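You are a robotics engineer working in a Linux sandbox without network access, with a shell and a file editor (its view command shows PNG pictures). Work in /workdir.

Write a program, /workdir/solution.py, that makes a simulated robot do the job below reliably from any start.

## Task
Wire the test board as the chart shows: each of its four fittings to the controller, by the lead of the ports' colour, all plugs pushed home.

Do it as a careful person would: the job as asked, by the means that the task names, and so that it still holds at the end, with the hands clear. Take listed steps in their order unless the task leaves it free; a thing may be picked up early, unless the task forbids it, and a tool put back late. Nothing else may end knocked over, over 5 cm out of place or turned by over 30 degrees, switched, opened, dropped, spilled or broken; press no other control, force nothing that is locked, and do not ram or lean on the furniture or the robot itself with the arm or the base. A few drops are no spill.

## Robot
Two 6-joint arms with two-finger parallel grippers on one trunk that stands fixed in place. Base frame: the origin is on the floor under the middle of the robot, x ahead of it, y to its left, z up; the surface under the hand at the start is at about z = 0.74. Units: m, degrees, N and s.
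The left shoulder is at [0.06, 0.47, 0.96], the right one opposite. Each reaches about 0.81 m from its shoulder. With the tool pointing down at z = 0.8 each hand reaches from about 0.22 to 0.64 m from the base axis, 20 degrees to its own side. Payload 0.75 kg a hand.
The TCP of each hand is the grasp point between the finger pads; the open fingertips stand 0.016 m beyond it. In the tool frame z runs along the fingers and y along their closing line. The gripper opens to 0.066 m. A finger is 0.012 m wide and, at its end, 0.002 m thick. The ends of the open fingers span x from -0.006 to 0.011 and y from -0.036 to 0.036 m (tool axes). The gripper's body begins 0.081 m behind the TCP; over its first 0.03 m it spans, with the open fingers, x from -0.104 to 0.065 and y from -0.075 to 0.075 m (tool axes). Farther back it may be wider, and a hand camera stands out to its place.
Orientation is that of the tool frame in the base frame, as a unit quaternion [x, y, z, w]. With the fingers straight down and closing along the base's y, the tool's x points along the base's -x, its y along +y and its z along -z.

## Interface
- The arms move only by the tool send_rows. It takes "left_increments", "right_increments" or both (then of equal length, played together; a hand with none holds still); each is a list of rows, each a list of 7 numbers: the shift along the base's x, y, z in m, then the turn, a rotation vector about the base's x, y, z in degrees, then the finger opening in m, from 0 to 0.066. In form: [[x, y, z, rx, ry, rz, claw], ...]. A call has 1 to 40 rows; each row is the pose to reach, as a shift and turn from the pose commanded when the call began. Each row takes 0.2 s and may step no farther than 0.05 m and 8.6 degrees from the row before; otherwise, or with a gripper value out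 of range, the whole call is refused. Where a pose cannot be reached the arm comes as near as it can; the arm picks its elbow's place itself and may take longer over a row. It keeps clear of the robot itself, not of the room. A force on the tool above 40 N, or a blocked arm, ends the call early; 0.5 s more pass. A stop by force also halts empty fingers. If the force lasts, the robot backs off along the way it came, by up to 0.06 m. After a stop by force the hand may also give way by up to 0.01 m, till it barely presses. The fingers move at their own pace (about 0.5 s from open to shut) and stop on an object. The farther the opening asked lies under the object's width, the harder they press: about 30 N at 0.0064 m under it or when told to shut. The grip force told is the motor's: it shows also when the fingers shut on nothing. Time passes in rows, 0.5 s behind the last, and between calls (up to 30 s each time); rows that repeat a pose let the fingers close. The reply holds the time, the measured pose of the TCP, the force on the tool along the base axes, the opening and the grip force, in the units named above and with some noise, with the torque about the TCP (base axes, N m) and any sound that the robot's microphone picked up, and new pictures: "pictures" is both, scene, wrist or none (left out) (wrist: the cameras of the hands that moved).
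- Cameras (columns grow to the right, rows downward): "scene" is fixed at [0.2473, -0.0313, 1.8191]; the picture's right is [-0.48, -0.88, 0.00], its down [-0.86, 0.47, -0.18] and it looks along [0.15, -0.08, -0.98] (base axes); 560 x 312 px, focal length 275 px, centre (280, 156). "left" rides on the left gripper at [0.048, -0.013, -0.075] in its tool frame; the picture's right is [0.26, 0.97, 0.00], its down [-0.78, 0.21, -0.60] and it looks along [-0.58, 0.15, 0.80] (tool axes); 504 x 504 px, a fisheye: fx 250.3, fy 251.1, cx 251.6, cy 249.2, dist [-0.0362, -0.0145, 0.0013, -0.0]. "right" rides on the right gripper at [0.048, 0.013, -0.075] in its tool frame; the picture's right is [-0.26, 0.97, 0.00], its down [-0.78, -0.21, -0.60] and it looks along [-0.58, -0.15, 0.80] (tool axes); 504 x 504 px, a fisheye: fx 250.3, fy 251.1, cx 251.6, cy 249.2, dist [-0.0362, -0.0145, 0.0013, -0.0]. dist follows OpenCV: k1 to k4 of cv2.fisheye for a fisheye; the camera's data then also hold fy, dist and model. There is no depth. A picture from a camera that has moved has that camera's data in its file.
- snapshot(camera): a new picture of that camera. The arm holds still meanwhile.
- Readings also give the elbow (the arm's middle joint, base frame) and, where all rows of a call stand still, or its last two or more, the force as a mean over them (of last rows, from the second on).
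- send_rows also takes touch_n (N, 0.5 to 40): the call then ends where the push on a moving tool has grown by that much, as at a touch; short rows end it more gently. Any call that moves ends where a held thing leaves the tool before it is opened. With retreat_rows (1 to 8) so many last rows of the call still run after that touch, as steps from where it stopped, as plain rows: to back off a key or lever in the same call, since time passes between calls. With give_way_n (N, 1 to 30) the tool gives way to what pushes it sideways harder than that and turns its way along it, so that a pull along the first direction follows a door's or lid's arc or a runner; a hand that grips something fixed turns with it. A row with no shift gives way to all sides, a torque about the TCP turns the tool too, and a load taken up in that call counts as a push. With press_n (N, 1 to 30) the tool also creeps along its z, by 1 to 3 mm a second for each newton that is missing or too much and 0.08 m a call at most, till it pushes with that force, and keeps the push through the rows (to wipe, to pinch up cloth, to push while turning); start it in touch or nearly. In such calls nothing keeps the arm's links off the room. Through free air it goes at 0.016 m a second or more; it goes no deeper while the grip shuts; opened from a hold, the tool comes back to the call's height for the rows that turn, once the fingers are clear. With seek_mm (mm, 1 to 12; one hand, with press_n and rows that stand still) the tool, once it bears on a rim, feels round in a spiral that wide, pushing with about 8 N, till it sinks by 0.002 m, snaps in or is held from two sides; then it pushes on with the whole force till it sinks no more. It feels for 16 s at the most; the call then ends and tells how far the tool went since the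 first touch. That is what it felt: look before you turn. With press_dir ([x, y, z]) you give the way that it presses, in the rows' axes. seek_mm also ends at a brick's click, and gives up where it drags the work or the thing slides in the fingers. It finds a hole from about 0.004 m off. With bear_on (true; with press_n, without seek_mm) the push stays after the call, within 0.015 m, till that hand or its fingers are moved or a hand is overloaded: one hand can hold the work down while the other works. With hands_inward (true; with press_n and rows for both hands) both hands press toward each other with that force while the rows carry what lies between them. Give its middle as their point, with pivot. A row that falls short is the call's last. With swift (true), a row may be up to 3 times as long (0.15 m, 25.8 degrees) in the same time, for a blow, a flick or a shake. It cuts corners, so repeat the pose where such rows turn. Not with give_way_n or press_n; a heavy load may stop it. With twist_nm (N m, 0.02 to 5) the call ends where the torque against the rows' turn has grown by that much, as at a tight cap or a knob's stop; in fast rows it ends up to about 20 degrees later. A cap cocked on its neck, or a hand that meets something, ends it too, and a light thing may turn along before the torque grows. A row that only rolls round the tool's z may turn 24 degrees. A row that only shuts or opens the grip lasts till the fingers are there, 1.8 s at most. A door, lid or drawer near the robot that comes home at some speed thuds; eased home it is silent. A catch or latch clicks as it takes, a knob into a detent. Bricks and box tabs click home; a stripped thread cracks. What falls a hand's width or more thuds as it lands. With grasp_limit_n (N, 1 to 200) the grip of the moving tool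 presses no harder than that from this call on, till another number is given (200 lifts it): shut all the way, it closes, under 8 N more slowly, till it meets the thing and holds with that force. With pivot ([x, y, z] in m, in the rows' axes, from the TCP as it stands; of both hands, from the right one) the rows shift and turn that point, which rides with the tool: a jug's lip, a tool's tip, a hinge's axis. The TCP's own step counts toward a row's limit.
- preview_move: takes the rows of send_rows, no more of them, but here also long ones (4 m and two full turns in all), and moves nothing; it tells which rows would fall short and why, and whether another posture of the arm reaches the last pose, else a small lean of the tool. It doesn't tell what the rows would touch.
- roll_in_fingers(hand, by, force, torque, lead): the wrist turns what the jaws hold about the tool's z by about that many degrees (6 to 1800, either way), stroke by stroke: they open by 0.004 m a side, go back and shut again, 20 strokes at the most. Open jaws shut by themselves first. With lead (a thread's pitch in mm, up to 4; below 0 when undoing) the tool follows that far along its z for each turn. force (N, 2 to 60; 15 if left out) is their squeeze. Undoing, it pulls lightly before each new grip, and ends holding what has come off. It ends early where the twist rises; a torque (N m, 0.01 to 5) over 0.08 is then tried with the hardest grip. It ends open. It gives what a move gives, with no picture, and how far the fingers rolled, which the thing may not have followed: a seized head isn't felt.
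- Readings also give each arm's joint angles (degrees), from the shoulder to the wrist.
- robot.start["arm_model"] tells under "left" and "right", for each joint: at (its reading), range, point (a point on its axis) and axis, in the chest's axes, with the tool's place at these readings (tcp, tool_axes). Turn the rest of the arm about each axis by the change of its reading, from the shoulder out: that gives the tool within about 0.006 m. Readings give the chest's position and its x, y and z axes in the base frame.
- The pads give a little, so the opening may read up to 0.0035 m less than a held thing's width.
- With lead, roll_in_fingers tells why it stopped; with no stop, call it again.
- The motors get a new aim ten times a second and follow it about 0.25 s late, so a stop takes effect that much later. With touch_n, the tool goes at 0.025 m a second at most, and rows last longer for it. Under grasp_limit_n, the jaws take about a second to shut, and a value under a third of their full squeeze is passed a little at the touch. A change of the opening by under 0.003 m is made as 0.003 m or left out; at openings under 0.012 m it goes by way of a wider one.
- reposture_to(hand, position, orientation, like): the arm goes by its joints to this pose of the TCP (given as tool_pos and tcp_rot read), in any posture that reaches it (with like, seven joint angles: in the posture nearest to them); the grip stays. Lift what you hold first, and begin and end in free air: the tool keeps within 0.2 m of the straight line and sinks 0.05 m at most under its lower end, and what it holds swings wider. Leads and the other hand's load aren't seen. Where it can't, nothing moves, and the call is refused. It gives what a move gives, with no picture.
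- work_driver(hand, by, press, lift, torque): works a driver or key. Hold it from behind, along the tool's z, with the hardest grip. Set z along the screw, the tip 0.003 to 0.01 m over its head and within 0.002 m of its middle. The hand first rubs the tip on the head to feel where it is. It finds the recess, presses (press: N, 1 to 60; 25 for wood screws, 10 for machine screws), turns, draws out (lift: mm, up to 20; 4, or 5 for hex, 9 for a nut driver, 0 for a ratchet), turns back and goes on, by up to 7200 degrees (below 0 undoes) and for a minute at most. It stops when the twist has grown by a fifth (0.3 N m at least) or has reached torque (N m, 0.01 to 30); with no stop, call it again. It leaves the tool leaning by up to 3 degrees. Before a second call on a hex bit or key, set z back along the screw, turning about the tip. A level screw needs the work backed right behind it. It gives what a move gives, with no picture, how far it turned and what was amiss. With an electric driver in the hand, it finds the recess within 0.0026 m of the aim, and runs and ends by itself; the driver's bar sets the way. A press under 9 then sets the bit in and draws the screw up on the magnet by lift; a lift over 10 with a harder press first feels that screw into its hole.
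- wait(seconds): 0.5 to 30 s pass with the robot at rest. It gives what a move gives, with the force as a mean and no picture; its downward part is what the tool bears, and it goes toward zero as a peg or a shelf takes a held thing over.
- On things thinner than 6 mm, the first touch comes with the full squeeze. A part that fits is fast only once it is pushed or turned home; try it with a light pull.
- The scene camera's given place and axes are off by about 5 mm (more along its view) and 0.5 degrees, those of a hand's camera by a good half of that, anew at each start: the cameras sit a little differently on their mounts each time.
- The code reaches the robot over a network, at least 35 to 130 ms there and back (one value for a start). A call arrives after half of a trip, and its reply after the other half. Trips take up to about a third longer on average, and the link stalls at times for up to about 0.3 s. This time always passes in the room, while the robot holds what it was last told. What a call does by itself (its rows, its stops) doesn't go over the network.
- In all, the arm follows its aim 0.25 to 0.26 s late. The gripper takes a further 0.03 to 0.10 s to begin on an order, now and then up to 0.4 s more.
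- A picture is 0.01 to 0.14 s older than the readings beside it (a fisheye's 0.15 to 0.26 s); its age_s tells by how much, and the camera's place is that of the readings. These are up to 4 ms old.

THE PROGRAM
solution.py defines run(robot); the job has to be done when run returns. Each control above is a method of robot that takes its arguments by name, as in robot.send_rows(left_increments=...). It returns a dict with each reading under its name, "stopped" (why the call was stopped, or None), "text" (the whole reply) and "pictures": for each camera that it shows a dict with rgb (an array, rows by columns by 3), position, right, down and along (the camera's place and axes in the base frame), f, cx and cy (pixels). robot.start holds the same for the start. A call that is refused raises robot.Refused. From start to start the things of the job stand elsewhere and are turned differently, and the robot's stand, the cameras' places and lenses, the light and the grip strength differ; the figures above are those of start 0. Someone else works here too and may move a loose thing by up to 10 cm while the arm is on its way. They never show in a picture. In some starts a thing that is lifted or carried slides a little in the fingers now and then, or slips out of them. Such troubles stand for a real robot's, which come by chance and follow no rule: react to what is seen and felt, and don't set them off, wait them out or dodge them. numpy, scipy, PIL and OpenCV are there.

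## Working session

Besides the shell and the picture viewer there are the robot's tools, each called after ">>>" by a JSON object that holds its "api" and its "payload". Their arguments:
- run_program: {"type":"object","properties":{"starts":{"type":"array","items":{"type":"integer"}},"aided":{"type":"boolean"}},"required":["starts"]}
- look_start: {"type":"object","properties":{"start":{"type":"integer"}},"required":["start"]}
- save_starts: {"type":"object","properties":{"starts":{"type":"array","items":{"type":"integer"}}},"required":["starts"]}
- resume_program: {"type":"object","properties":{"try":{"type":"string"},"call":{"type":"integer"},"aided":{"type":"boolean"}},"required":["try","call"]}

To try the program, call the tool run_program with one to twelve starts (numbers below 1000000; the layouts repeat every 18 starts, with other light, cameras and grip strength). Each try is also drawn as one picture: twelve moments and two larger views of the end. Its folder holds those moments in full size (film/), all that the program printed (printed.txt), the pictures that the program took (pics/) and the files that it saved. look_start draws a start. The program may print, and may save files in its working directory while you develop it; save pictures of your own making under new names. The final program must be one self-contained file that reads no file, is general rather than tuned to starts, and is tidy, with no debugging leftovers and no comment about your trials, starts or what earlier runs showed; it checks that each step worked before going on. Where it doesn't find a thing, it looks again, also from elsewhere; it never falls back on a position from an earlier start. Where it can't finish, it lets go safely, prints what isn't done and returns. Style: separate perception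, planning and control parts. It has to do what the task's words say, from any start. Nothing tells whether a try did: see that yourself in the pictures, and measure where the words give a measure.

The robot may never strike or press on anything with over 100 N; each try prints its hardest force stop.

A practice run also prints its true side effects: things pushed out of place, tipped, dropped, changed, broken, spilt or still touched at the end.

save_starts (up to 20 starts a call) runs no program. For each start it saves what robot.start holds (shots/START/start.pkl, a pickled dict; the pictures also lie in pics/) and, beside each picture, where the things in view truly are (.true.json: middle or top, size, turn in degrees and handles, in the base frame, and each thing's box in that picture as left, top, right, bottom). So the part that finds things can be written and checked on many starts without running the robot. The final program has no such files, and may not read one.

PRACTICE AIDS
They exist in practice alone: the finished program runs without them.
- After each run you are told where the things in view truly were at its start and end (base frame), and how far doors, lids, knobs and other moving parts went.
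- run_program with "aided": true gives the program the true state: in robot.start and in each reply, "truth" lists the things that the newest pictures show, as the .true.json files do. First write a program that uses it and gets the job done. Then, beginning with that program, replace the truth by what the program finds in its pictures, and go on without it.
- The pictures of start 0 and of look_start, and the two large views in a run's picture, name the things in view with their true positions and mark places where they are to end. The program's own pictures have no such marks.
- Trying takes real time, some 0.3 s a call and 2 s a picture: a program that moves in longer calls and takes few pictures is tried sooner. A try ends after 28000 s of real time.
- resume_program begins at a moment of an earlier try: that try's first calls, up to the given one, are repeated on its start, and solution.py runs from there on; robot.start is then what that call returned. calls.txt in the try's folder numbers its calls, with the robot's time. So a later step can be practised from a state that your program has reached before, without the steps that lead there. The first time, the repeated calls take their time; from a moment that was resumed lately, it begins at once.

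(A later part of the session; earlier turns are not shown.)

View /workdir/tmp/scenes.png

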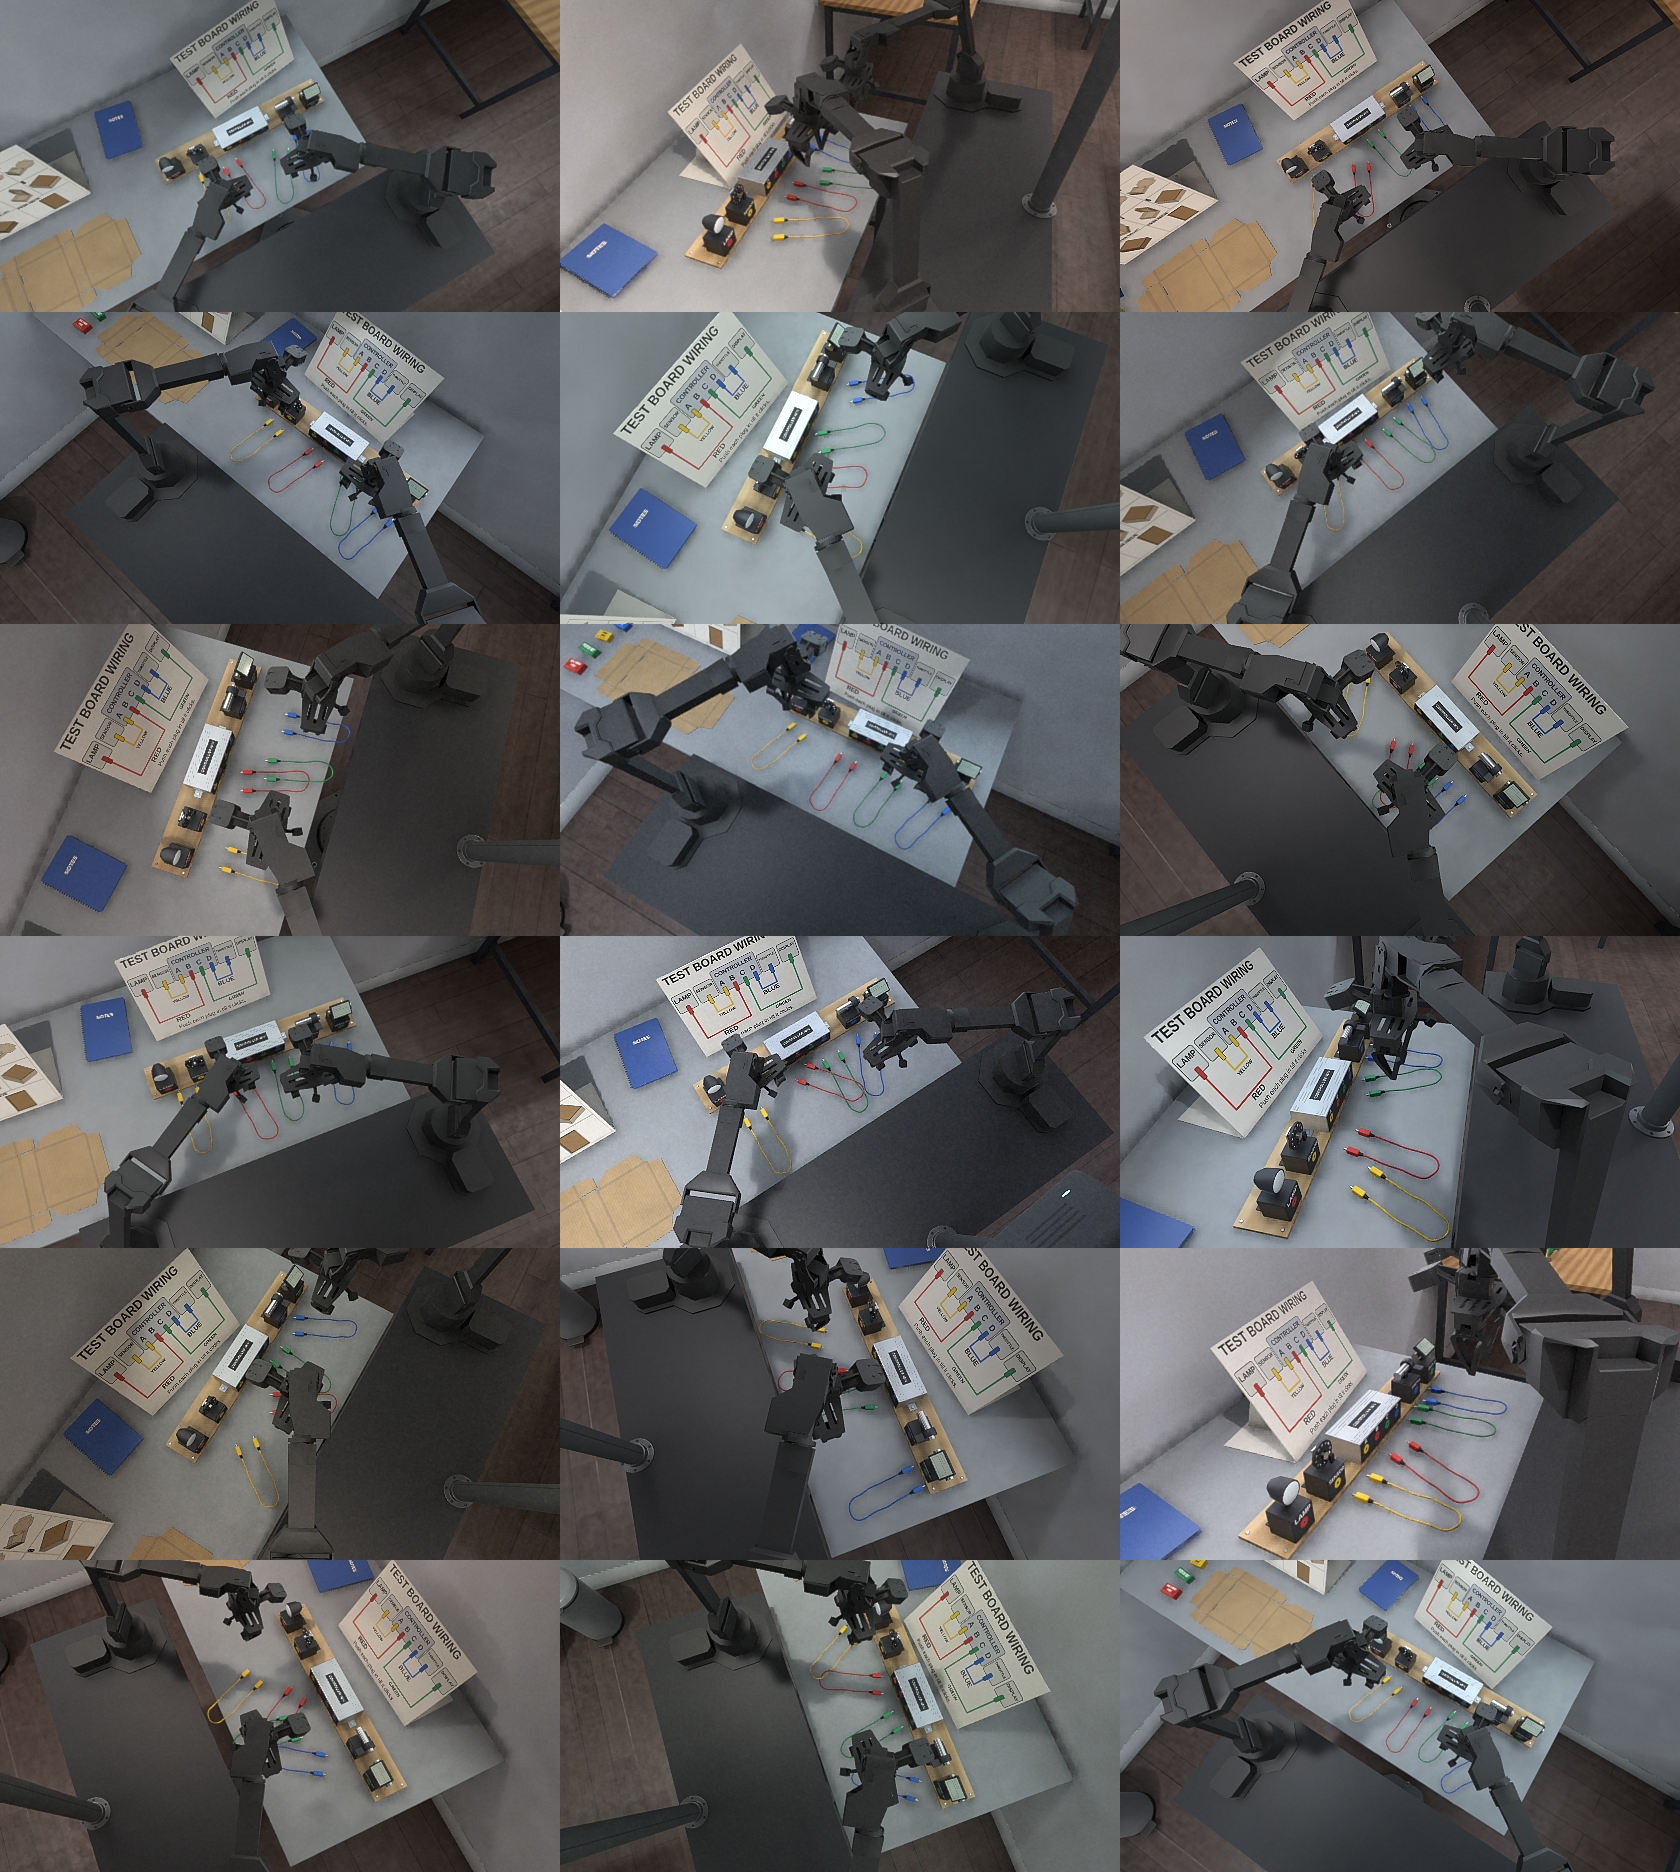

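View /workdir/tmp/s0_left.png

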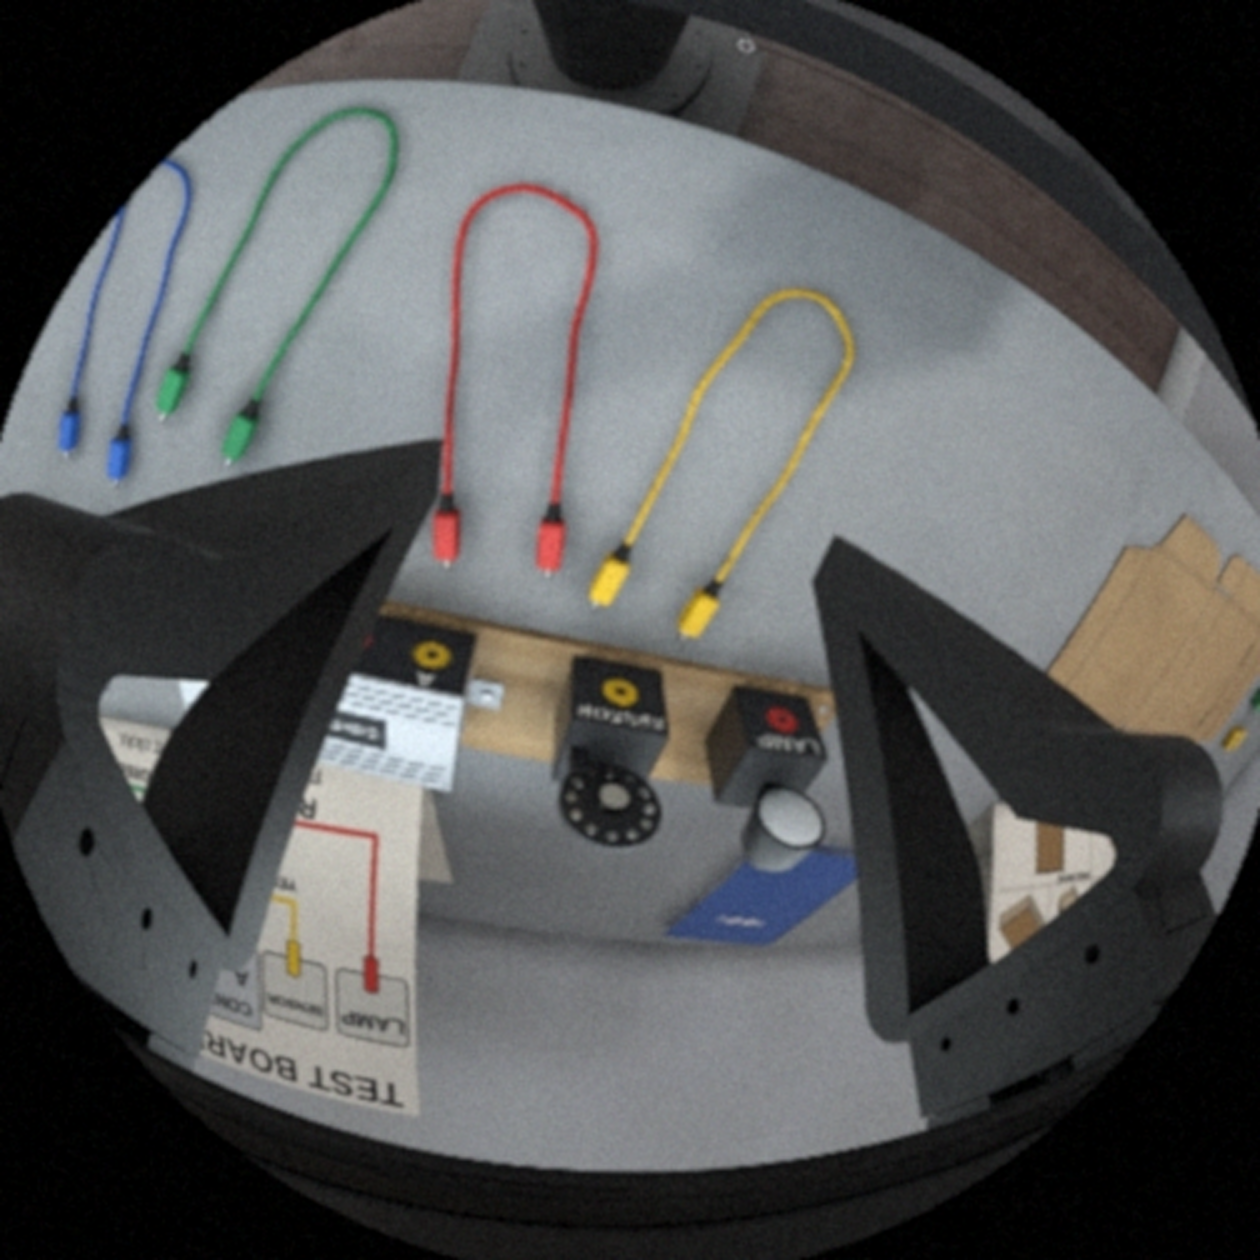

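View /workdir/tmp/s0_right.png

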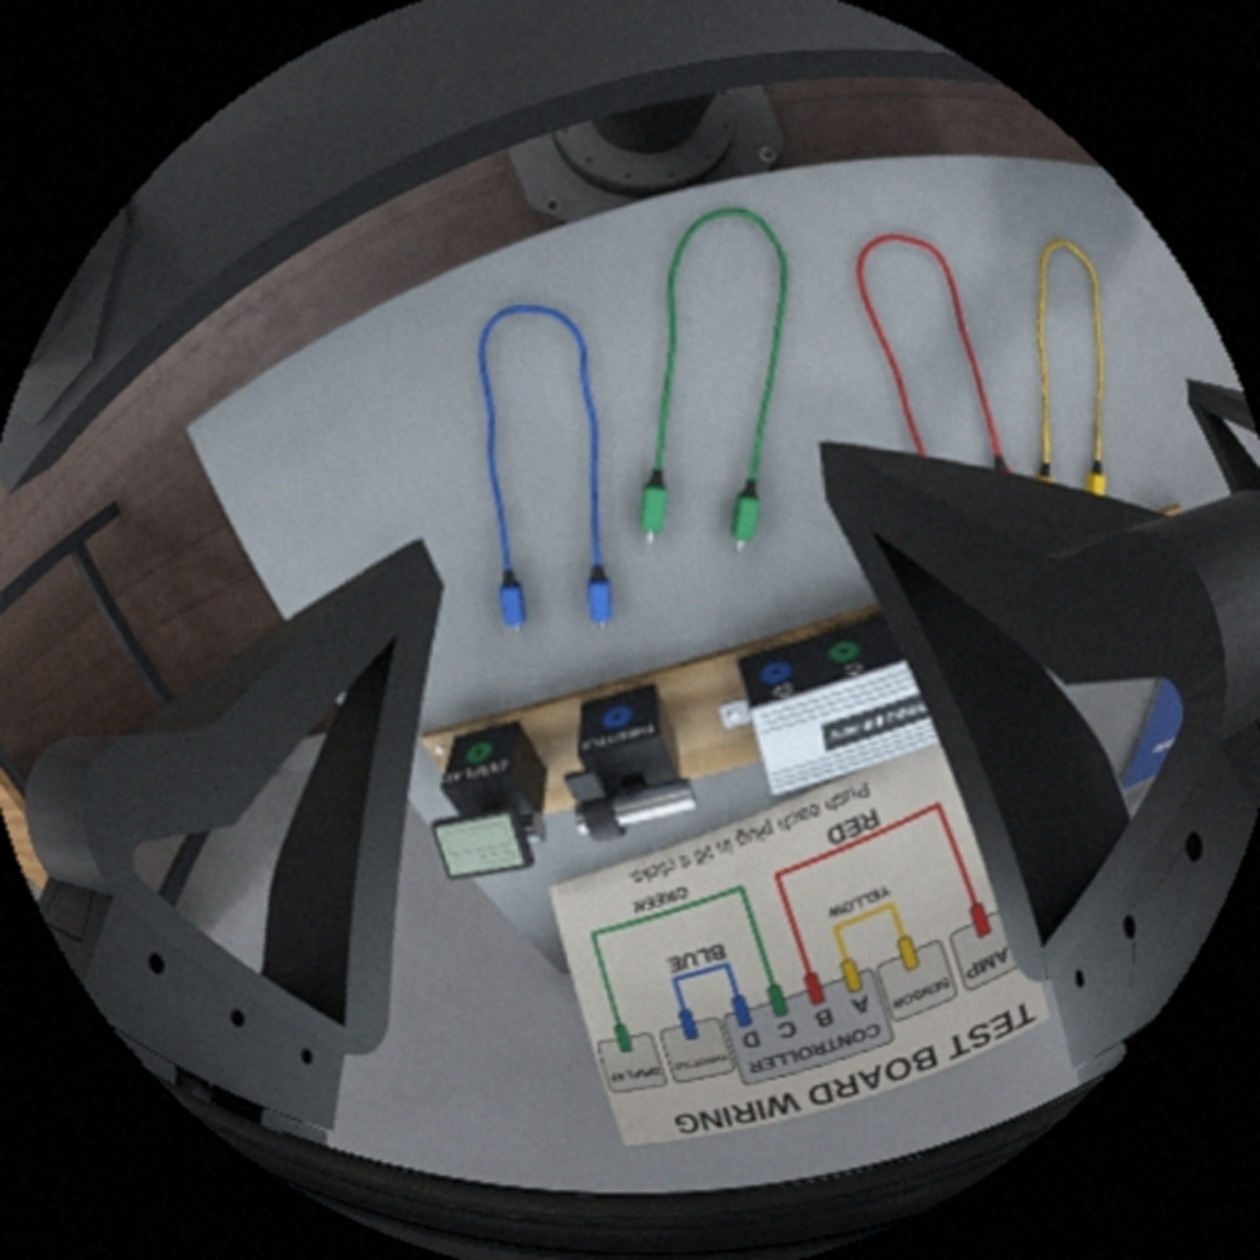

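```bash
cd /workdir; python3 -c "
import json,glob,pickle
for i in range(18):
    th={}
    for f in glob.glob(f'shots/{i}/pics/*.true.json'):
        for t in json.load(open(f))['things']:
            th[(t['name'],tuple(t['centre']))]=t
    d=pickle.load(open(f'shots/{i}/start.pkl','rb'))
    print(i,d['left_tool_pos'],d['right_tool_pos'],d['chest position'], d['pictures']['left']['f'],d['pictures']['left']['cx'],d['pictures']['left']['dist'], d['pictures']['left']['rgb'].shape)
    print('   ',' | '.join(f\"{k[0][:3]} {k[1][0]:.3f} {k[1][1]:.3f} {t.get('yaw')}\" + ('' if k[1][2]==0.747 else f' z{k[1][2]}') for k,t in sorted(th.items()) if 'plug' in k[0]), set(k[0] for k in th if 'plug' not in k[0] and 'lead' not in k[0]))
"
python3 -c "
import cv2,numpy as np
ims=[cv2.imread(f'shots/{i}/pics/000_{c}.png')[::-1,::-1] for i in [1,4,6,8,10,16] for c in ['left','right']]
cv2.imwrite('tmp/w.png',np.vstack([np.hstack(ims[i*4:i*4+4]) for i in range(3)]))
"; python3 -c "
import importlib
for m in ['numpy','scipy','cv2','PIL','matplotlib','sklearn','torch','numba','mujoco','skimage']:
    try: print(m, importlib.import_module(m).__version__)
    except Exception as e: print(m,'no')
"
```

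```text
0 [0.3424, 0.0871, 0.9805] [0.3202, -0.1505, 1.0387] [0.0001, -0.0, 0.9601] 250.3 251.6 [-0.0362 -0.0145  0.0013 -0.    ] (504, 504, 3)
    blu 0.451 -0.273 -106.0 | blu 0.468 -0.216 -106.0 | gre 0.417 -0.161 -114.0 | gre 0.441 -0.107 -114.0 | red 0.473 0.090 -82.0 | red 0.481 0.030 -82.0 | yel 0.488 0.128 -99.0 | yel 0.497 0.188 -99.0 set()
1 [0.3647, 0.204, 1.0188] [0.3404, -0.0888, 0.9798] [-0.0, 0.0, 0.9599] 250.3 251.6 [-0.0362 -0.0145  0.0013 -0.    ] (504, 504, 3)
    blu 0.496 -0.160 -98.0 | blu 0.505 -0.101 -98.0 | gre 0.402 0.039 -76.0 | gre 0.416 -0.019 -76.0 | red 0.472 0.132 -86.0 | red 0.476 0.072 -86.0 | yel 0.442 0.279 -64.0 | yel 0.468 0.225 -64.0 {'wiring chart'}
2 [0.329, 0.1289, 0.9811] [0.3218, -0.145, 1.0241] [0.0001, -0.0, 0.9601] 250.3 251.6 [-0.0362 -0.0145  0.0013 -0.    ] (504, 504, 3)
    blu 0.508 -0.248 -87.0 | blu 0.511 -0.307 -87.0 | gre 0.492 -0.027 -83.0 | gre 0.499 -0.086 -83.0 | red 0.421 0.033 -119.0 | red 0.449 0.086 -119.0 | yel 0.469 0.193 -123.0 | yel 0.502 0.243 -123.0 set()
3 [0.3897, 0.2866, 1.0274] [0.3472, -0.0555, 0.9793] [0.0001, -0.0, 0.96] 250.3 251.6 [-0.0362 -0.0145  0.0013 -0.    ] (504, 504, 3)
    blu 0.410 -0.205 -100.0 | blu 0.421 -0.146 -100.0 | gre 0.434 0.007 -68.0 | gre 0.457 -0.048 -68.0 | red 0.427 0.109 -105.0 | red 0.442 0.167 -105.0 | yel 0.430 0.299 -101.0 | yel 0.442 0.358 -101.0 {'wiring chart'}
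4 [0.3628, 0.208, 1.0336] [0.3302, -0.1242, 1.0175] [-0.0001, 0.0001, 0.9599] 250.3 251.6 [-0.0362 -0.0145  0.0013 -0.    ] (504, 504, 3)
    blu 0.397 -0.165 -56.0 | blu 0.431 -0.215 -56.0 | gre 0.419 0.028 -55.0 | gre 0.454 -0.021 -55.0 | red 0.433 0.161 -64.0 | red 0.460 0.107 -64.0 | yel 0.394 0.213 -96.0 | yel 0.401 0.273 -96.0 set()
5 [0.3504, 0.0346, 0.9794] [0.3756, -0.3527, 1.0551] [0.0002, -0.0, 0.96] 250.3 251.6 [-0.0362 -0.0145  0.0013 -0.    ] (504, 504, 3)
    blu 0.439 -0.364 -101.0 | blu 0.450 -0.305 -101.0 | gre 0.429 -0.178 -79.0 | gre 0.440 -0.237 -79.0 | red 0.433 -0.040 -85.0 | red 0.438 -0.100 -85.0 | yel 0.423 0.059 -119.0 | yel 0.452 0.111 -119.0 {'wiring chart'}
6 [0.3305, 0.1254, 1.0305] [0.3135, -0.1638, 1.0598] [0.0001, 0.0001, 0.96] 250.3 251.6 [-0.0362 -0.0145  0.0013 -0.    ] (504, 504, 3)
    blu 0.385 -0.208 -84.0 | blu 0.391 -0.267 -84.0 | gre 0.390 -0.043 -75.0 | gre 0.406 -0.101 -74.0 | red 0.450 0.015 -72.0 | red 0.469 -0.042 -72.0 | yel 0.434 0.261 -89.0 | yel 0.436 0.201 -89.0 set()
7 [0.3464, 0.2807, 1.0981] [0.3497, -0.0276, 0.9788] [-0.0001, 0.0, 0.9598] 250.3 251.6 [-0.0362 -0.0145  0.0013 -0.    ] (504, 504, 3)
    blu 0.399 -0.198 -111.0 | blu 0.421 -0.142 -111.0 | gre 0.409 -0.023 -101.0 | gre 0.421 0.036 -101.0 | red 0.400 0.144 -95.0 | red 0.406 0.204 -95.0 | yel 0.417 0.354 -111.0 | yel 0.438 0.410 -111.0 {'wiring chart'}
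8 [0.2594, 0.13, 1.0996] [0.2677, -0.11, 1.0728] [-0.0001, 0.0001, 0.9598] 250.3 251.6 [-0.0362 -0.0145  0.0013 -0.    ] (504, 504, 3)
    blu 0.410 -0.148 -88.0 | blu 0.412 -0.208 -88.0 | gre 0.381 -0.105 -98.0 | gre 0.395 -0.049 -95.0 | red 0.366 0.063 -55.0 | red 0.402 0.014 -54.0 | yel 0.413 0.329 -51.0 | yel 0.450 0.282 -51.0 set()
9 [0.3446, 0.0732, 0.9797] [0.2641, -0.1183, 1.0745] [0.0001, -0.0001, 0.96] 250.3 251.6 [-0.0362 -0.0145  0.0013 -0.    ] (504, 504, 3)
    blu 0.425 -0.344 -109.0 | blu 0.445 -0.287 -109.0 | gre 0.447 -0.143 -98.0 | gre 0.455 -0.084 -98.0 | red 0.420 0.065 -81.0 | red 0.430 0.006 -81.0 | yel 0.462 0.176 -93.0 | yel 0.466 0.236 -93.0 set()
10 [0.3701, 0.1939, 1.0214] [0.2607, -0.1243, 1.0678] [-0.0, 0.0001, 0.96] 250.3 251.6 [-0.0362 -0.0145  0.0013 -0.    ] (504, 504, 3)
    blu 0.414 -0.217 -118.0 | blu 0.442 -0.164 -118.0 | gre 0.424 -0.086 -96.0 | gre 0.427 -0.028 -92.0 | red 0.420 0.069 -53.0 | red 0.449 0.016 -52.0 | yel 0.397 0.224 -93.0 | yel 0.399 0.284 -93.0 {'wiring chart'}
11 [0.3245, 0.1415, 1.0352] [0.3208, -0.1479, 1.0528] [0.0, -0.0001, 0.9599] 250.3 251.6 [-0.0362 -0.0145  0.0013 -0.    ] (504, 504, 3)
    blu 0.463 -0.182 -90.0 | blu 0.464 -0.242 -90.0 | gre 0.422 -0.046 -63.0 | gre 0.450 -0.099 -63.0 | red 0.414 0.089 -101.0 | red 0.425 0.148 -101.0 | yel 0.359 0.191 -114.0 | yel 0.383 0.246 -114.0 set()
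12 [0.2817, 0.0643, 1.0439] [0.3559, -0.2183, 1.0474] [-0.0, 0.0002, 0.96] 250.3 251.6 [-0.0362 -0.0145  0.0013 -0.    ] (504, 504, 3)
    blu 0.426 -0.223 -63.0 | blu 0.453 -0.277 -63.0 | gre 0.435 -0.148 -95.0 | gre 0.439 -0.089 -95.0 | red 0.352 0.051 -59.0 | red 0.383 -0.001 -59.0 | yel 0.359 0.169 -125.0 | yel 0.393 0.218 -125.0 set()
13 [0.3284, 0.1308, 1.0118] [0.2616, -0.1231, 1.0816] [-0.0, 0.0002, 0.9602] 250.3 251.6 [-0.0362 -0.0145  0.0013 -0.    ] (504, 504, 3)
    blu 0.455 -0.266 -83.0 | blu 0.462 -0.325 -83.0 | gre 0.425 -0.058 -107.0 | red 0.364 0.026 -109.0 | red 0.384 0.083 -109.0 | yel 0.338 0.192 -123.0 | yel 0.371 0.242 -123.0 set()
14 [0.269, 0.1072, 1.0724] [0.3361, -0.1073, 1.0441] [-0.0001, -0.0, 0.9601] 250.3 251.6 [-0.0362 -0.0145  0.0013 -0.    ] (504, 504, 3)
    blu 0.453 -0.190 -81.0 | blu 0.463 -0.249 -81.0 | gre 0.454 -0.094 -83.0 | gre 0.461 -0.154 -83.0 | red 0.417 -0.003 -109.0 | red 0.436 0.054 -109.0 | yel 0.446 0.129 -90.0 | yel 0.446 0.189 -90.0 set()
15 [0.376, 0.2607, 1.0087] [0.2724, -0.0964, 1.0593] [-0.0002, -0.0, 0.9599] 250.3 251.6 [-0.0362 -0.0145  0.0013 -0.    ] (504, 504, 3)
    blu 0.424 -0.149 -123.0 | blu 0.458 -0.098 -125.0 | gre 0.404 0.060 -102.0 | gre 0.409 -0.020 -99.0 | red 0.456 0.138 -65.0 | red 0.485 0.084 -55.0 | yel 0.356 0.256 -68.0 | yel 0.379 0.201 -68.0 set()
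16 [0.3676, 0.2843, 1.0418] [0.2831, -0.0535, 1.0589] [-0.0, 0.0, 0.9599] 250.3 251.6 [-0.0362 -0.0145  0.0013 -0.    ] (504, 504, 3)
    blu 0.409 -0.186 -123.0 | blu 0.442 -0.136 -123.0 | gre 0.436 0.090 -78.0 | gre 0.448 0.031 -78.0 | red 0.430 0.172 -116.0 | red 0.451 0.228 -112.0 | yel 0.400 0.423 -58.0 | yel 0.428 0.371 -62.0 {'wiring chart'}
17 [0.3613, 0.26, 1.0633] [0.3447, -0.0697, 0.9798] [-0.0001, 0.0001, 0.9599] 250.3 251.6 [-0.0362 -0.0145  0.0013 -0.    ] (504, 504, 3)
    blu 0.412 -0.221 -118.0 | blu 0.440 -0.168 -118.0 | gre 0.479 -0.060 -102.0 | gre 0.492 -0.001 -102.0 | red 0.457 0.079 -93.0 | red 0.460 0.139 -93.0 | yel 0.464 0.218 -107.0 | yel 0.481 0.275 -107.0 set()
numpy 2.3.5
scipy 1.16.1
cv2 4.12.0
PIL 12.3.0
matplotlib no
sklearn no
torch no
numba no
mujoco 3.10.0
skimage no
```

View /workdir/tmp/w.png

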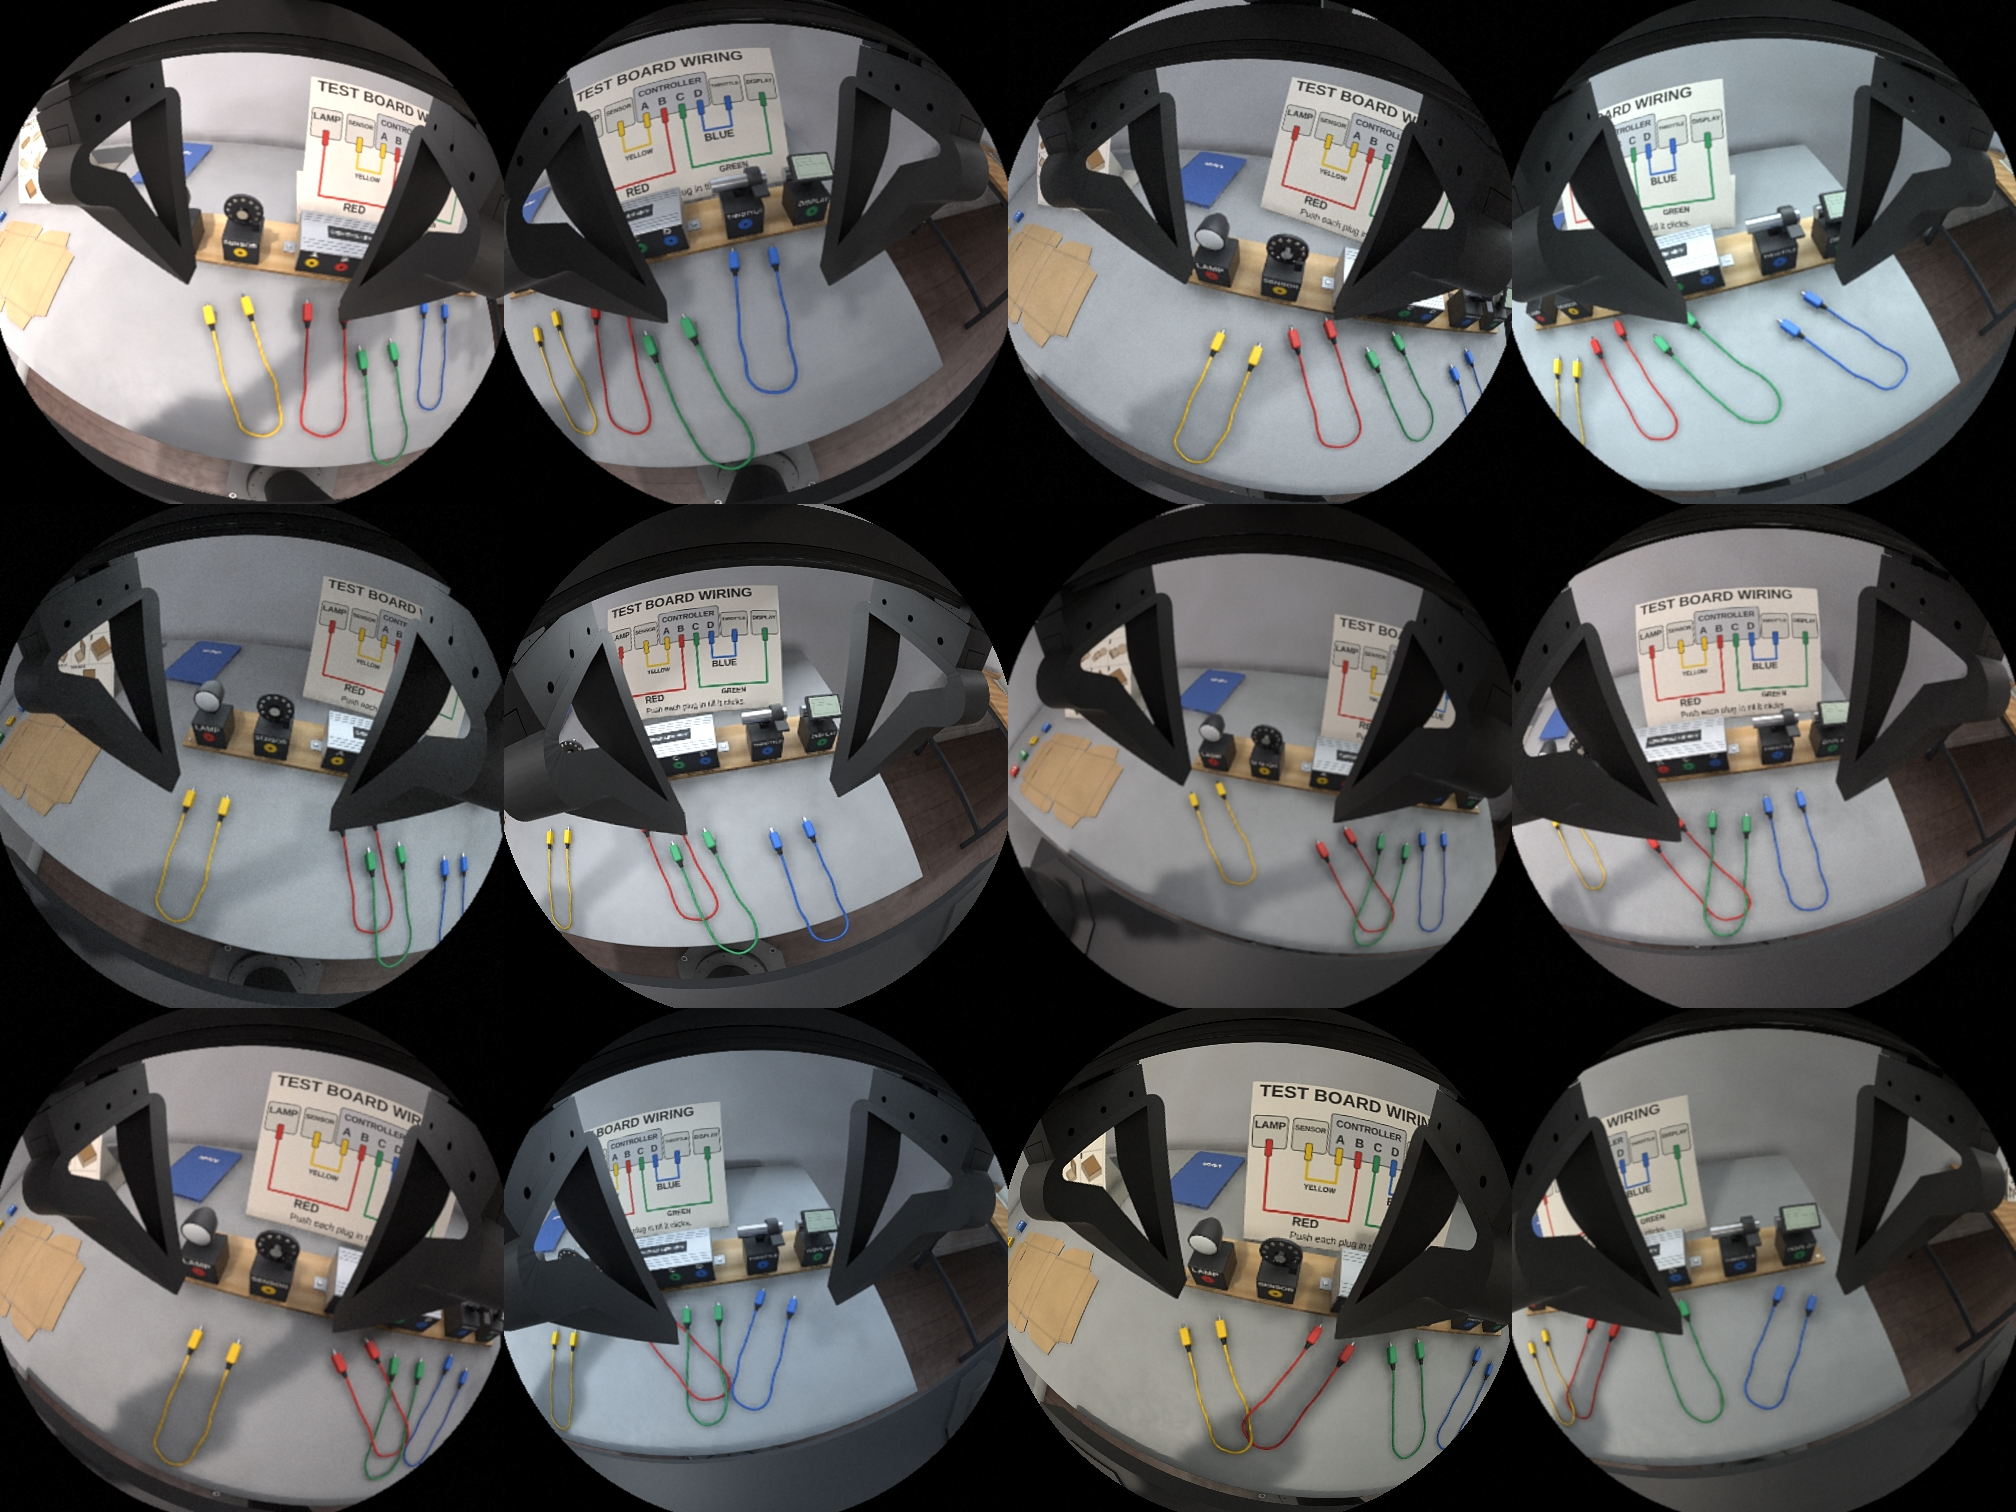

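```bash
mkdir -p /workdir/dev; cd /workdir; cat > dev/base0.py <<'EOF'
import numpy as np, pickle, time
from scipy.spatial.transform import Rotation as Rot
np.set_printoptions(precision=4, suppress=True, linewidth=200)
DOWN = np.array([[-1.,0,0],[0,1,0],[0,0,-1]])
def ori(yaw,pitch,roll=0):
    return (Rot.from_euler('z',yaw,degrees=True)*Rot.from_euler('x',roll,degrees=True)*Rot.from_euler('y',-pitch,degrees=True)).as_matrix()@DOWN
LOG=[]
class Arm:
    def __init__(s,robot,side):
        s.robot=robot; s.side=side; s.read(robot.start); s.cp=s.p.copy(); s.cR=s.R.copy(); s.w=s.width
    def read(s,r):
        s.last=r
        s.p=np.array(r[s.side+'_tool_pos']); s.R=Rot.from_quat(r[s.side+'_tcp_rot']).as_matrix(); s.width=r[s.side+'_width']
        s.f=np.array(r[s.side+'_wrist_force']); s.q=np.array(r[s.side+'_joint angles'])
    def go(s,p=None,R=None,w=None,step=0.03,hold=1,tag='',**kw):
        p=s.cp if p is None else np.array(p,float); R=s.cR if R is None else R; w=s.w if w is None else w
        d=p-s.cp; rv=Rot.from_matrix(R@s.cR.T).as_rotvec(degrees=True)
        n=int(max(1,np.ceil(np.linalg.norm(d)/step),np.ceil(np.linalg.norm(rv)/7)))
        rows=[list(d*k/n)+list(rv*k/n)+[w] for k in range(1,n+1)]
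        rows+=[rows[-1]]*hold
        r=s.robot.send_rows(**{s.side+'_increments':[[float(x) for x in a] for a in rows]},**kw)
        s.cp,s.cR,s.w=p,R,w
        s.read(r)
        print(tag,s.side,'t',r['time_s'],'cmd',p,'err',(s.p-p)*1000,Rot.from_matrix(s.R@R.T).as_rotvec(degrees=True).round(1),'f',s.f,'w',s.width,r[s.side+'_grasp_force'],'q',s.q,r['stopped'])
        LOG.append(dict(tag=tag,side=s.side,cp=p,cR=R,r=r))
        return r
    def snap(s,tag='',cam=None):
        r=s.robot.snapshot(camera=cam or s.side)
        LOG.append(dict(tag=tag,side=s.side,cp=s.cp,cR=s.cR,r=r))
        return r
def save():
    pickle.dump(LOG,open('log.pkl','wb'))
EOF
cat dev/base0.py > solution.py; cat >> solution.py <<'EOF'
def run(robot):
    L=Arm(robot,'left'); R=Arm(robot,'right')
    print(robot.start.keys())
    R.go([0.33,-0.3,0.98],ori(0,20))
    r=L.go([0.42,0.15,0.9],ori(0,25),tag='hi'); print(r['text']); r=L.snap('hi'); print(r['text'], r.keys(), r.get('truth'))
    L.go([0.47,0.19,0.82],ori(9-18,25),tag='mid'); L.snap('mid')
    L.go([0.49,0.189,0.785],ori(9-18,25),w=0.04,tag='low'); L.snap('low')
    for y in (0.25,0.16,0.05):
        L.go([0.49,y,0.80],ori(0,30),tag='p'); L.snap('p')
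    L.go([0.49,0.16,0.80],ori(0,30),w=0.014,tag='p'); L.snap('p')
    L.go([0.45,0.16,0.9],ori(0,30),w=0.0,tag='p'); L.snap('p')
    L.snap('scene','scene')
    save()
EOF
```

```text
(no output)
```

>>> {"api": "run_program", "payload": {"starts": [0], "aided": true}}

```text
start 0: the program ran to its end; ended at 15 s after 18 calls; force stops 0; side effects: none; picture: runs/003_start0/film.png
truly, at the start (base frame, m): red lead middle [0.363, 0.045, 0.743]; red plug middle [0.473, 0.09, 0.747], turned -82.0 degrees; red plug middle [0.481, 0.03, 0.747], turned -82.0 degrees; yellow lead middle [0.379, 0.177, 0.743]; yellow plug middle [0.497, 0.188, 0.747], turned -99.0 degrees; yellow plug middle [0.488, 0.128, 0.747], turned -99.0 degrees; blue lead middle [0.349, -0.213, 0.743]; blue plug middle [0.451, -0.273, 0.747], turned -106.0 degrees; blue plug middle [0.468, -0.216, 0.747], turned -106.0 degrees; green lead middle [0.324, -0.087, 0.743]; green plug middle [0.417, -0.161, 0.747], turned -114.0 degrees; green plug middle [0.441, -0.107, 0.747], turned -114.0 degrees
truly, at the end (base frame, m): red lead middle [0.363, 0.045, 0.743]; red plug middle [0.473, 0.09, 0.747], turned -82.0 degrees; red plug middle [0.481, 0.03, 0.747], turned -82.0 degrees; yellow lead middle [0.379, 0.177, 0.743]; yellow plug middle [0.497, 0.188, 0.747], turned -99.0 degrees; yellow plug middle [0.488, 0.128, 0.747], turned -99.0 degrees; blue lead middle [0.349, -0.213, 0.743]; blue plug middle [0.451, -0.273, 0.747], turned -106.0 degrees; blue plug middle [0.468, -0.216, 0.747], turned -106.0 degrees; green lead middle [0.324, -0.087, 0.743]; green plug middle [0.417, -0.161, 0.747], turned -114.0 degrees; green plug middle [0.441, -0.107, 0.747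], turned -114.0 degrees; brown box lid flap middle [0.425, 0.533, 0.741], turned to 0.0 degrees (shut 90.0, open 0.0)
truly, parts that move: brown box lid flap turns from 90 (shut) to 0 (open) degrees: 0 at the start, 0 to 0 on the way, 0 at the end; brown box left lid wing turns from 90 (shut) to 0 (open) degrees: 0 at the start, 0 to 0 on the way, 0 at the end; brown box lid turns from 90 (shut) to 0 (open) degrees: 0 at the start, 0 to 0 on the way, 0 at the end
', 'centre': [0.497, 0.188, 0.747], 'size': [0.014, 0.014, 0.05], 'yaw': -99.0, 'tilt': 90, 'foot_top_z': [0.74, 0.754]}, {'name': 'yellow plug', 'centre': [0.488, 0.128, 0.747], 'size': [0.014, 0.014, 0.05], 'yaw': -99.0, 'tilt': 90, 'foot_top_z': [0.74, 0.754]}, {'name': 'blue lead', 'centre': [0.349, -0.213, 0.743], 'corners': [[0.273, -0.215, 0.742], [0.429, -0.267, 0.747], [0.445, -0.209, 0.747], [0.288, -0.173, 0.742]], 'top_z': 0.747}, {'name': 'blue plug', 'centre': [0.451, -0.273, 0.747], 'size': [0.014, 0.014, 0.05], 'yaw': -106.0, 'tilt': 90, 'foot_top_z': [0.74, 0.754]}, {'name': 'blue plug', 'centre': [0.468, -0.216, 0.747], 'size': [0.014, 0.014, 0.05], 'yaw': -106.0, 'tilt': 90, 'foot_top_z': [0.74, 0.754]}, {'name': 'green lead', 'centre': [0.324, -0.087, 0.743], 'corners': [[0.252, -0.078, 0.742], [0.395, -0.152, 0.747], [0.42, -0.097, 0.747], [0.266, -0.043, 0.742]], 'top_z': 0.747}, {'name': 'green plug', 'centre': [0.417, -0.161, 0.747], 'size': [0.014, 0.014, 0.05], 'yaw': -114.0, 'tilt': 90, 'foot_top_z': [0.74, 0.754]}, {'name': 'green plug', 'centre': [0.441, -0.107, 0.747], 'size': [0.014, 0.014, 0.05], 'yaw': -114.0, 'tilt': 90, 'foot_top_z': [0.74, 0.754]}, {'name': 'brown box lid flap', 'centre': [0.425, 0.533, 0.741], 'handles': [[0.425, 0.52, 0.741]], 'moves': 'turns', 'axis': [-1.0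, 0.0, 0.0], 'pivot': [0.425, 0.553, 0.741], 'now': 0.0, 'shut_open': [90.0, 0.0]}]
mid left t 5.5 cmd [0.47 0.19 0.82] err [-3.   0.2  5.8] [-0.5 -0.2 -0.3] f [ 0.7 -0.1  2.3] w 0.066 0.0 q [ 39.3  26.9   0.  103.4 -24.7  29.5  49.5] None
low left t 6.7 cmd [0.49  0.189 0.785] err [-7.1  1.5  1.3] [-0.2  0.3 -0.9] f [-5.3  3.   3.2] w 0.04 0.1 q [ 37.8  33.7   0.  100.5 -25.9  26.   49.3] None
p left t 8.2 cmd [0.49 0.25 0.8 ] err [-5.2 -0.2 -5.3] [-0.   0.6 -0.8] f [ 5.1 -4.  -3.7] w 0.04 0.1 q [ 33.8  28.6   0.  110.2 -45.3  22.   72.7] None
p left t 9.7 cmd [0.49 0.16 0.8 ] err [-2.8  4.7  2.2] [-0.1 -0.  -0.4] f [-5.2  4.8  1.7] w 0.04 0.1 q [ 42.9  34.9   0.   96.2 -39.2  32.   73.2] None
p left t 11.3 cmd [0.49 0.05 0.8 ] err [-2.   5.6 -0.7] [-0.1 -0.  -0.3] f [-6.   9.   2.8] w 0.04 0.1 q [ 51.6  48.5   0.   69.8 -32.4  46.7  70.8] None
p left t 13.0 cmd [0.49 0.16 0.8 ] err [-3.8  3.1 -7.5] [ 0.3  0.8 -0.7] f [ 5.2 -5.4 -4. ] w 0.014 0.1 q [ 43.   36.3   0.   95.4 -38.7  32.1  72.4] None
p left t 14.6 cmd [0.45 0.16 0.9 ] err [ 1.2  2.8 -6.2] [ 0.3  0.7 -0.2] f [ 5.4 -3.7 -3.5] w 0.0 23.1 q [ 46.4  21.4   0.   98.4 -31.1  43.5  65.8] None
```

```bash
cd /workdir; ls -R runs/003_start0 | head -50; cut -c1-400 runs/003_start0/printed.txt | head -50; cat runs/003_start0/calls.txt | cut -c1-200|head -8
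```

```text
runs/003_start0:
calls.txt
film
film.png
log.pkl
pics
printed.txt
solution.py

runs/003_start0/film:
00_0s.png
01_0s.png
02_5s.png
03_5s.png
04_5s.png
05_11s.png
06_11s.png
07_15s.png
08_15s.png
09_15s.png
10_15s.png
11_15s.png

runs/003_start0/pics:
000_left.json
000_left.png
000_right.json
000_right.png
000_scene.json
000_scene.png
003_left.json
003_left.png
006_left.json
006_left.png
008_left.json
008_left.png
010_left.json
010_left.png
012_left.json
012_left.png
015_left.json
015_left.png
017_left.json
017_left.png
019_left.json
019_left.png
020_scene.json
020_scene.png
dict_keys(['stopped', 'text', 'time_s', 'left_tool_pos', 'left_tcp_rot', 'left_wrist_force', 'left_moment', 'left_width', 'left_grasp_force', 'left_joint angles', 'left_elbow', 'right_tool_pos', 'right_tcp_rot', 'right_wrist_force', 'right_moment', 'right_width', 'right_grasp_force', 'right_joint angles', 'right_elbow', 'chest position', 'chest axes', 'truth', 'pictures', 'arm_model'])
 right t 2.0 cmd [ 0.33 -0.3   0.98] err [-1.1  2.4  2.5] [0.4 0.4 0.3] f [4.7 5.  0.9] w 0.066 0.0 q [ 40.2 -15.    0.  123.4 -14.4  56.9  46.2] None
hi left t 3.8 cmd [0.42 0.15 0.9 ] err [-3.5 -0.9 -4.4] [ 0.4  0.6 -0.7] f [ 5.8 -7.7 -1.1] w 0.066 0.0 q [ 49.5  20.1   0.   98.6 -25.   47.9  63.4] None
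time_s: 3.8
left_tool_pos: [0.4165, 0.1491, 0.8956]
left_tcp_rot: [0.007, 0.977, 0.002, 0.211]
left_wrist_force: [5.8, -7.7, -1.1]
left_moment: [0.06, 0.08, -0.01]
left_width: 0.066
left_grasp_force: 0.0
left_joint angles: [49.5, 20.1, 0.0, 98.6, -25.0, 47.9, 63.4]
left_elbow: [0.163, 0.3491, 1.2211]
right_tool_pos: [0.3288, -0.2978, 0.9824]
right_tcp_rot: [-0.002, 0.985, 0.004, 0.17]
right_wrist_force: [3.2, 4.7, 0.5]
right_moment: [-0.02, 0.1, -0.14]
right_width: 0.066
right_grasp_force: 0.0
right_joint angles: [40.2, -15.1, 0.0, 123.5, -14.4, 56.9, 46.2]
right_elbow: [0.0441, -0.4829, 1.2649]
left joints allow a turn about the tool's z of: [240.0, -110.0]
chest position: [0.0001, -0.0, 0.9601]
chest axes: [[1.0, 0.0, 0.0], [0.0, 1.0, 0.0], [0.0, 0.0, 1.0]]
taken dict_keys(['stopped', 'text', 'taken', 'truth', 'pictures']) [{'name': 'red lead', 'centre': [0.363, 0.045, 0.743], 'corners': [[0.297, 0.065, 0.742], [0.295, 0.013, 0.742], [0.457, 0.027, 0.747], [0.45, 0.087, 0.747]], 'top_z': 0.747}, {'name': 'red plug', 'centre': [0.473, 0.09, 0.747], 'size': [0.014, 0.014, 0.05], 'yaw': -82.0, 'tilt': 90, 'foot_top_z': [0.74, 0.754]}, {'name': 'red plug
mid left t 5.5 cmd [0.47 0.19 0.82] err [-3.   0.2  5.8] [-0.5 -0.2 -0.3] f [ 0.7 -0.1  2.3] w 0.066 0.0 q [ 39.3  26.9   0.  103.4 -24.7  29.5  49.5] None
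low left t 6.7 cmd [0.49  0.189 0.785] err [-7.1  1.5  1.3] [-0.2  0.3 -0.9] f [-5.3  3.   3.2] w 0.04 0.1 q [ 37.8  33.7   0.  100.5 -25.9  26.   49.3] None
p left t 8.2 cmd [0.49 0.25 0.8 ] err [-5.2 -0.2 -5.3] [-0.   0.6 -0.8] f [ 5.1 -4.  -3.7] w 0.04 0.1 q [ 33.8  28.6   0.  110.2 -45.3  22.   72.7] None
p left t 9.7 cmd [0.49 0.16 0.8 ] err [-2.8  4.7  2.2] [-0.1 -0.  -0.4] f [-5.2  4.8  1.7] w 0.04 0.1 q [ 42.9  34.9   0.   96.2 -39.2  32.   73.2] None
p left t 11.3 cmd [0.49 0.05 0.8 ] err [-2.   5.6 -0.7] [-0.1 -0.  -0.3] f [-6.   9.   2.8] w 0.04 0.1 q [ 51.6  48.5   0.   69.8 -32.4  46.7  70.8] None
p left t 13.0 cmd [0.49 0.16 0.8 ] err [-3.8  3.1 -7.5] [ 0.3  0.8 -0.7] f [ 5.2 -5.4 -4. ] w 0.014 0.1 q [ 43.   36.3   0.   95.4 -38.7  32.1  72.4] None
p left t 14.6 cmd [0.45 0.16 0.9 ] err [ 1.2  2.8 -6.2] [ 0.3  0.7 -0.2] f [ 5.4 -3.7 -3.5] w 0.0 23.1 q [ 46.4  21.4   0.   98.4 -31.1  43.5  65.8] None
1 2.0 s send_rows
2 3.8 s send_rows
3 3.9 s snapshot
4 5.5 s send_rows
5 5.5 s snapshot
6 6.7 s send_rows
7 6.8 s snapshot
8 8.2 s send_rows
```

```bash
cd /workdir; cat > dev/mont.py <<'EOF'
import cv2,numpy as np,sys
def mont(files,out,cols=4,crop=None,scale=1,flip=True,labels=None):
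    ims=[]
    for k,f in enumerate(files):
        im=cv2.imread(f) if isinstance(f,str) else f
        if flip and im.shape[0]==im.shape[1]==504: im=im[::-1,::-1]
        if crop: im=im[crop[1]:crop[3],crop[0]:crop[2]]
        im=cv2.resize(im,None,fx=scale,fy=scale,interpolation=cv2.INTER_CUBIC if scale>1 else cv2.INTER_AREA)
        lab=labels[k] if labels else (f.split('/')[-1][:-4] if isinstance(f,str) else '')
        cv2.putText(im,lab,(3,14),0,0.45,(0,255,255),1)
        ims.append(im)
    h=max(i.shape[0] for i in ims); w=max(i.shape[1] for i in ims)
    ims=[cv2.copyMakeBorder(i,0,h-i.shape[0],0,w-i.shape[1],0) for i in ims]
    while len(ims)%cols: ims.append(np.zeros_like(ims[0]))
    cv2.imwrite(out,np.vstack([np.hstack(ims[i:i+cols]) for i in range(0,len(ims),cols)]))
EOF
python3 -c "
import sys; sys.path.insert(0,'dev')
from mont import *
mont([f'runs/003_start0/pics/{i:03d}_left.png' for i in (3,6,8,12,15,17)],'tmp/a.png',3,scale=1.2)
"
```

```text
(no output)
```

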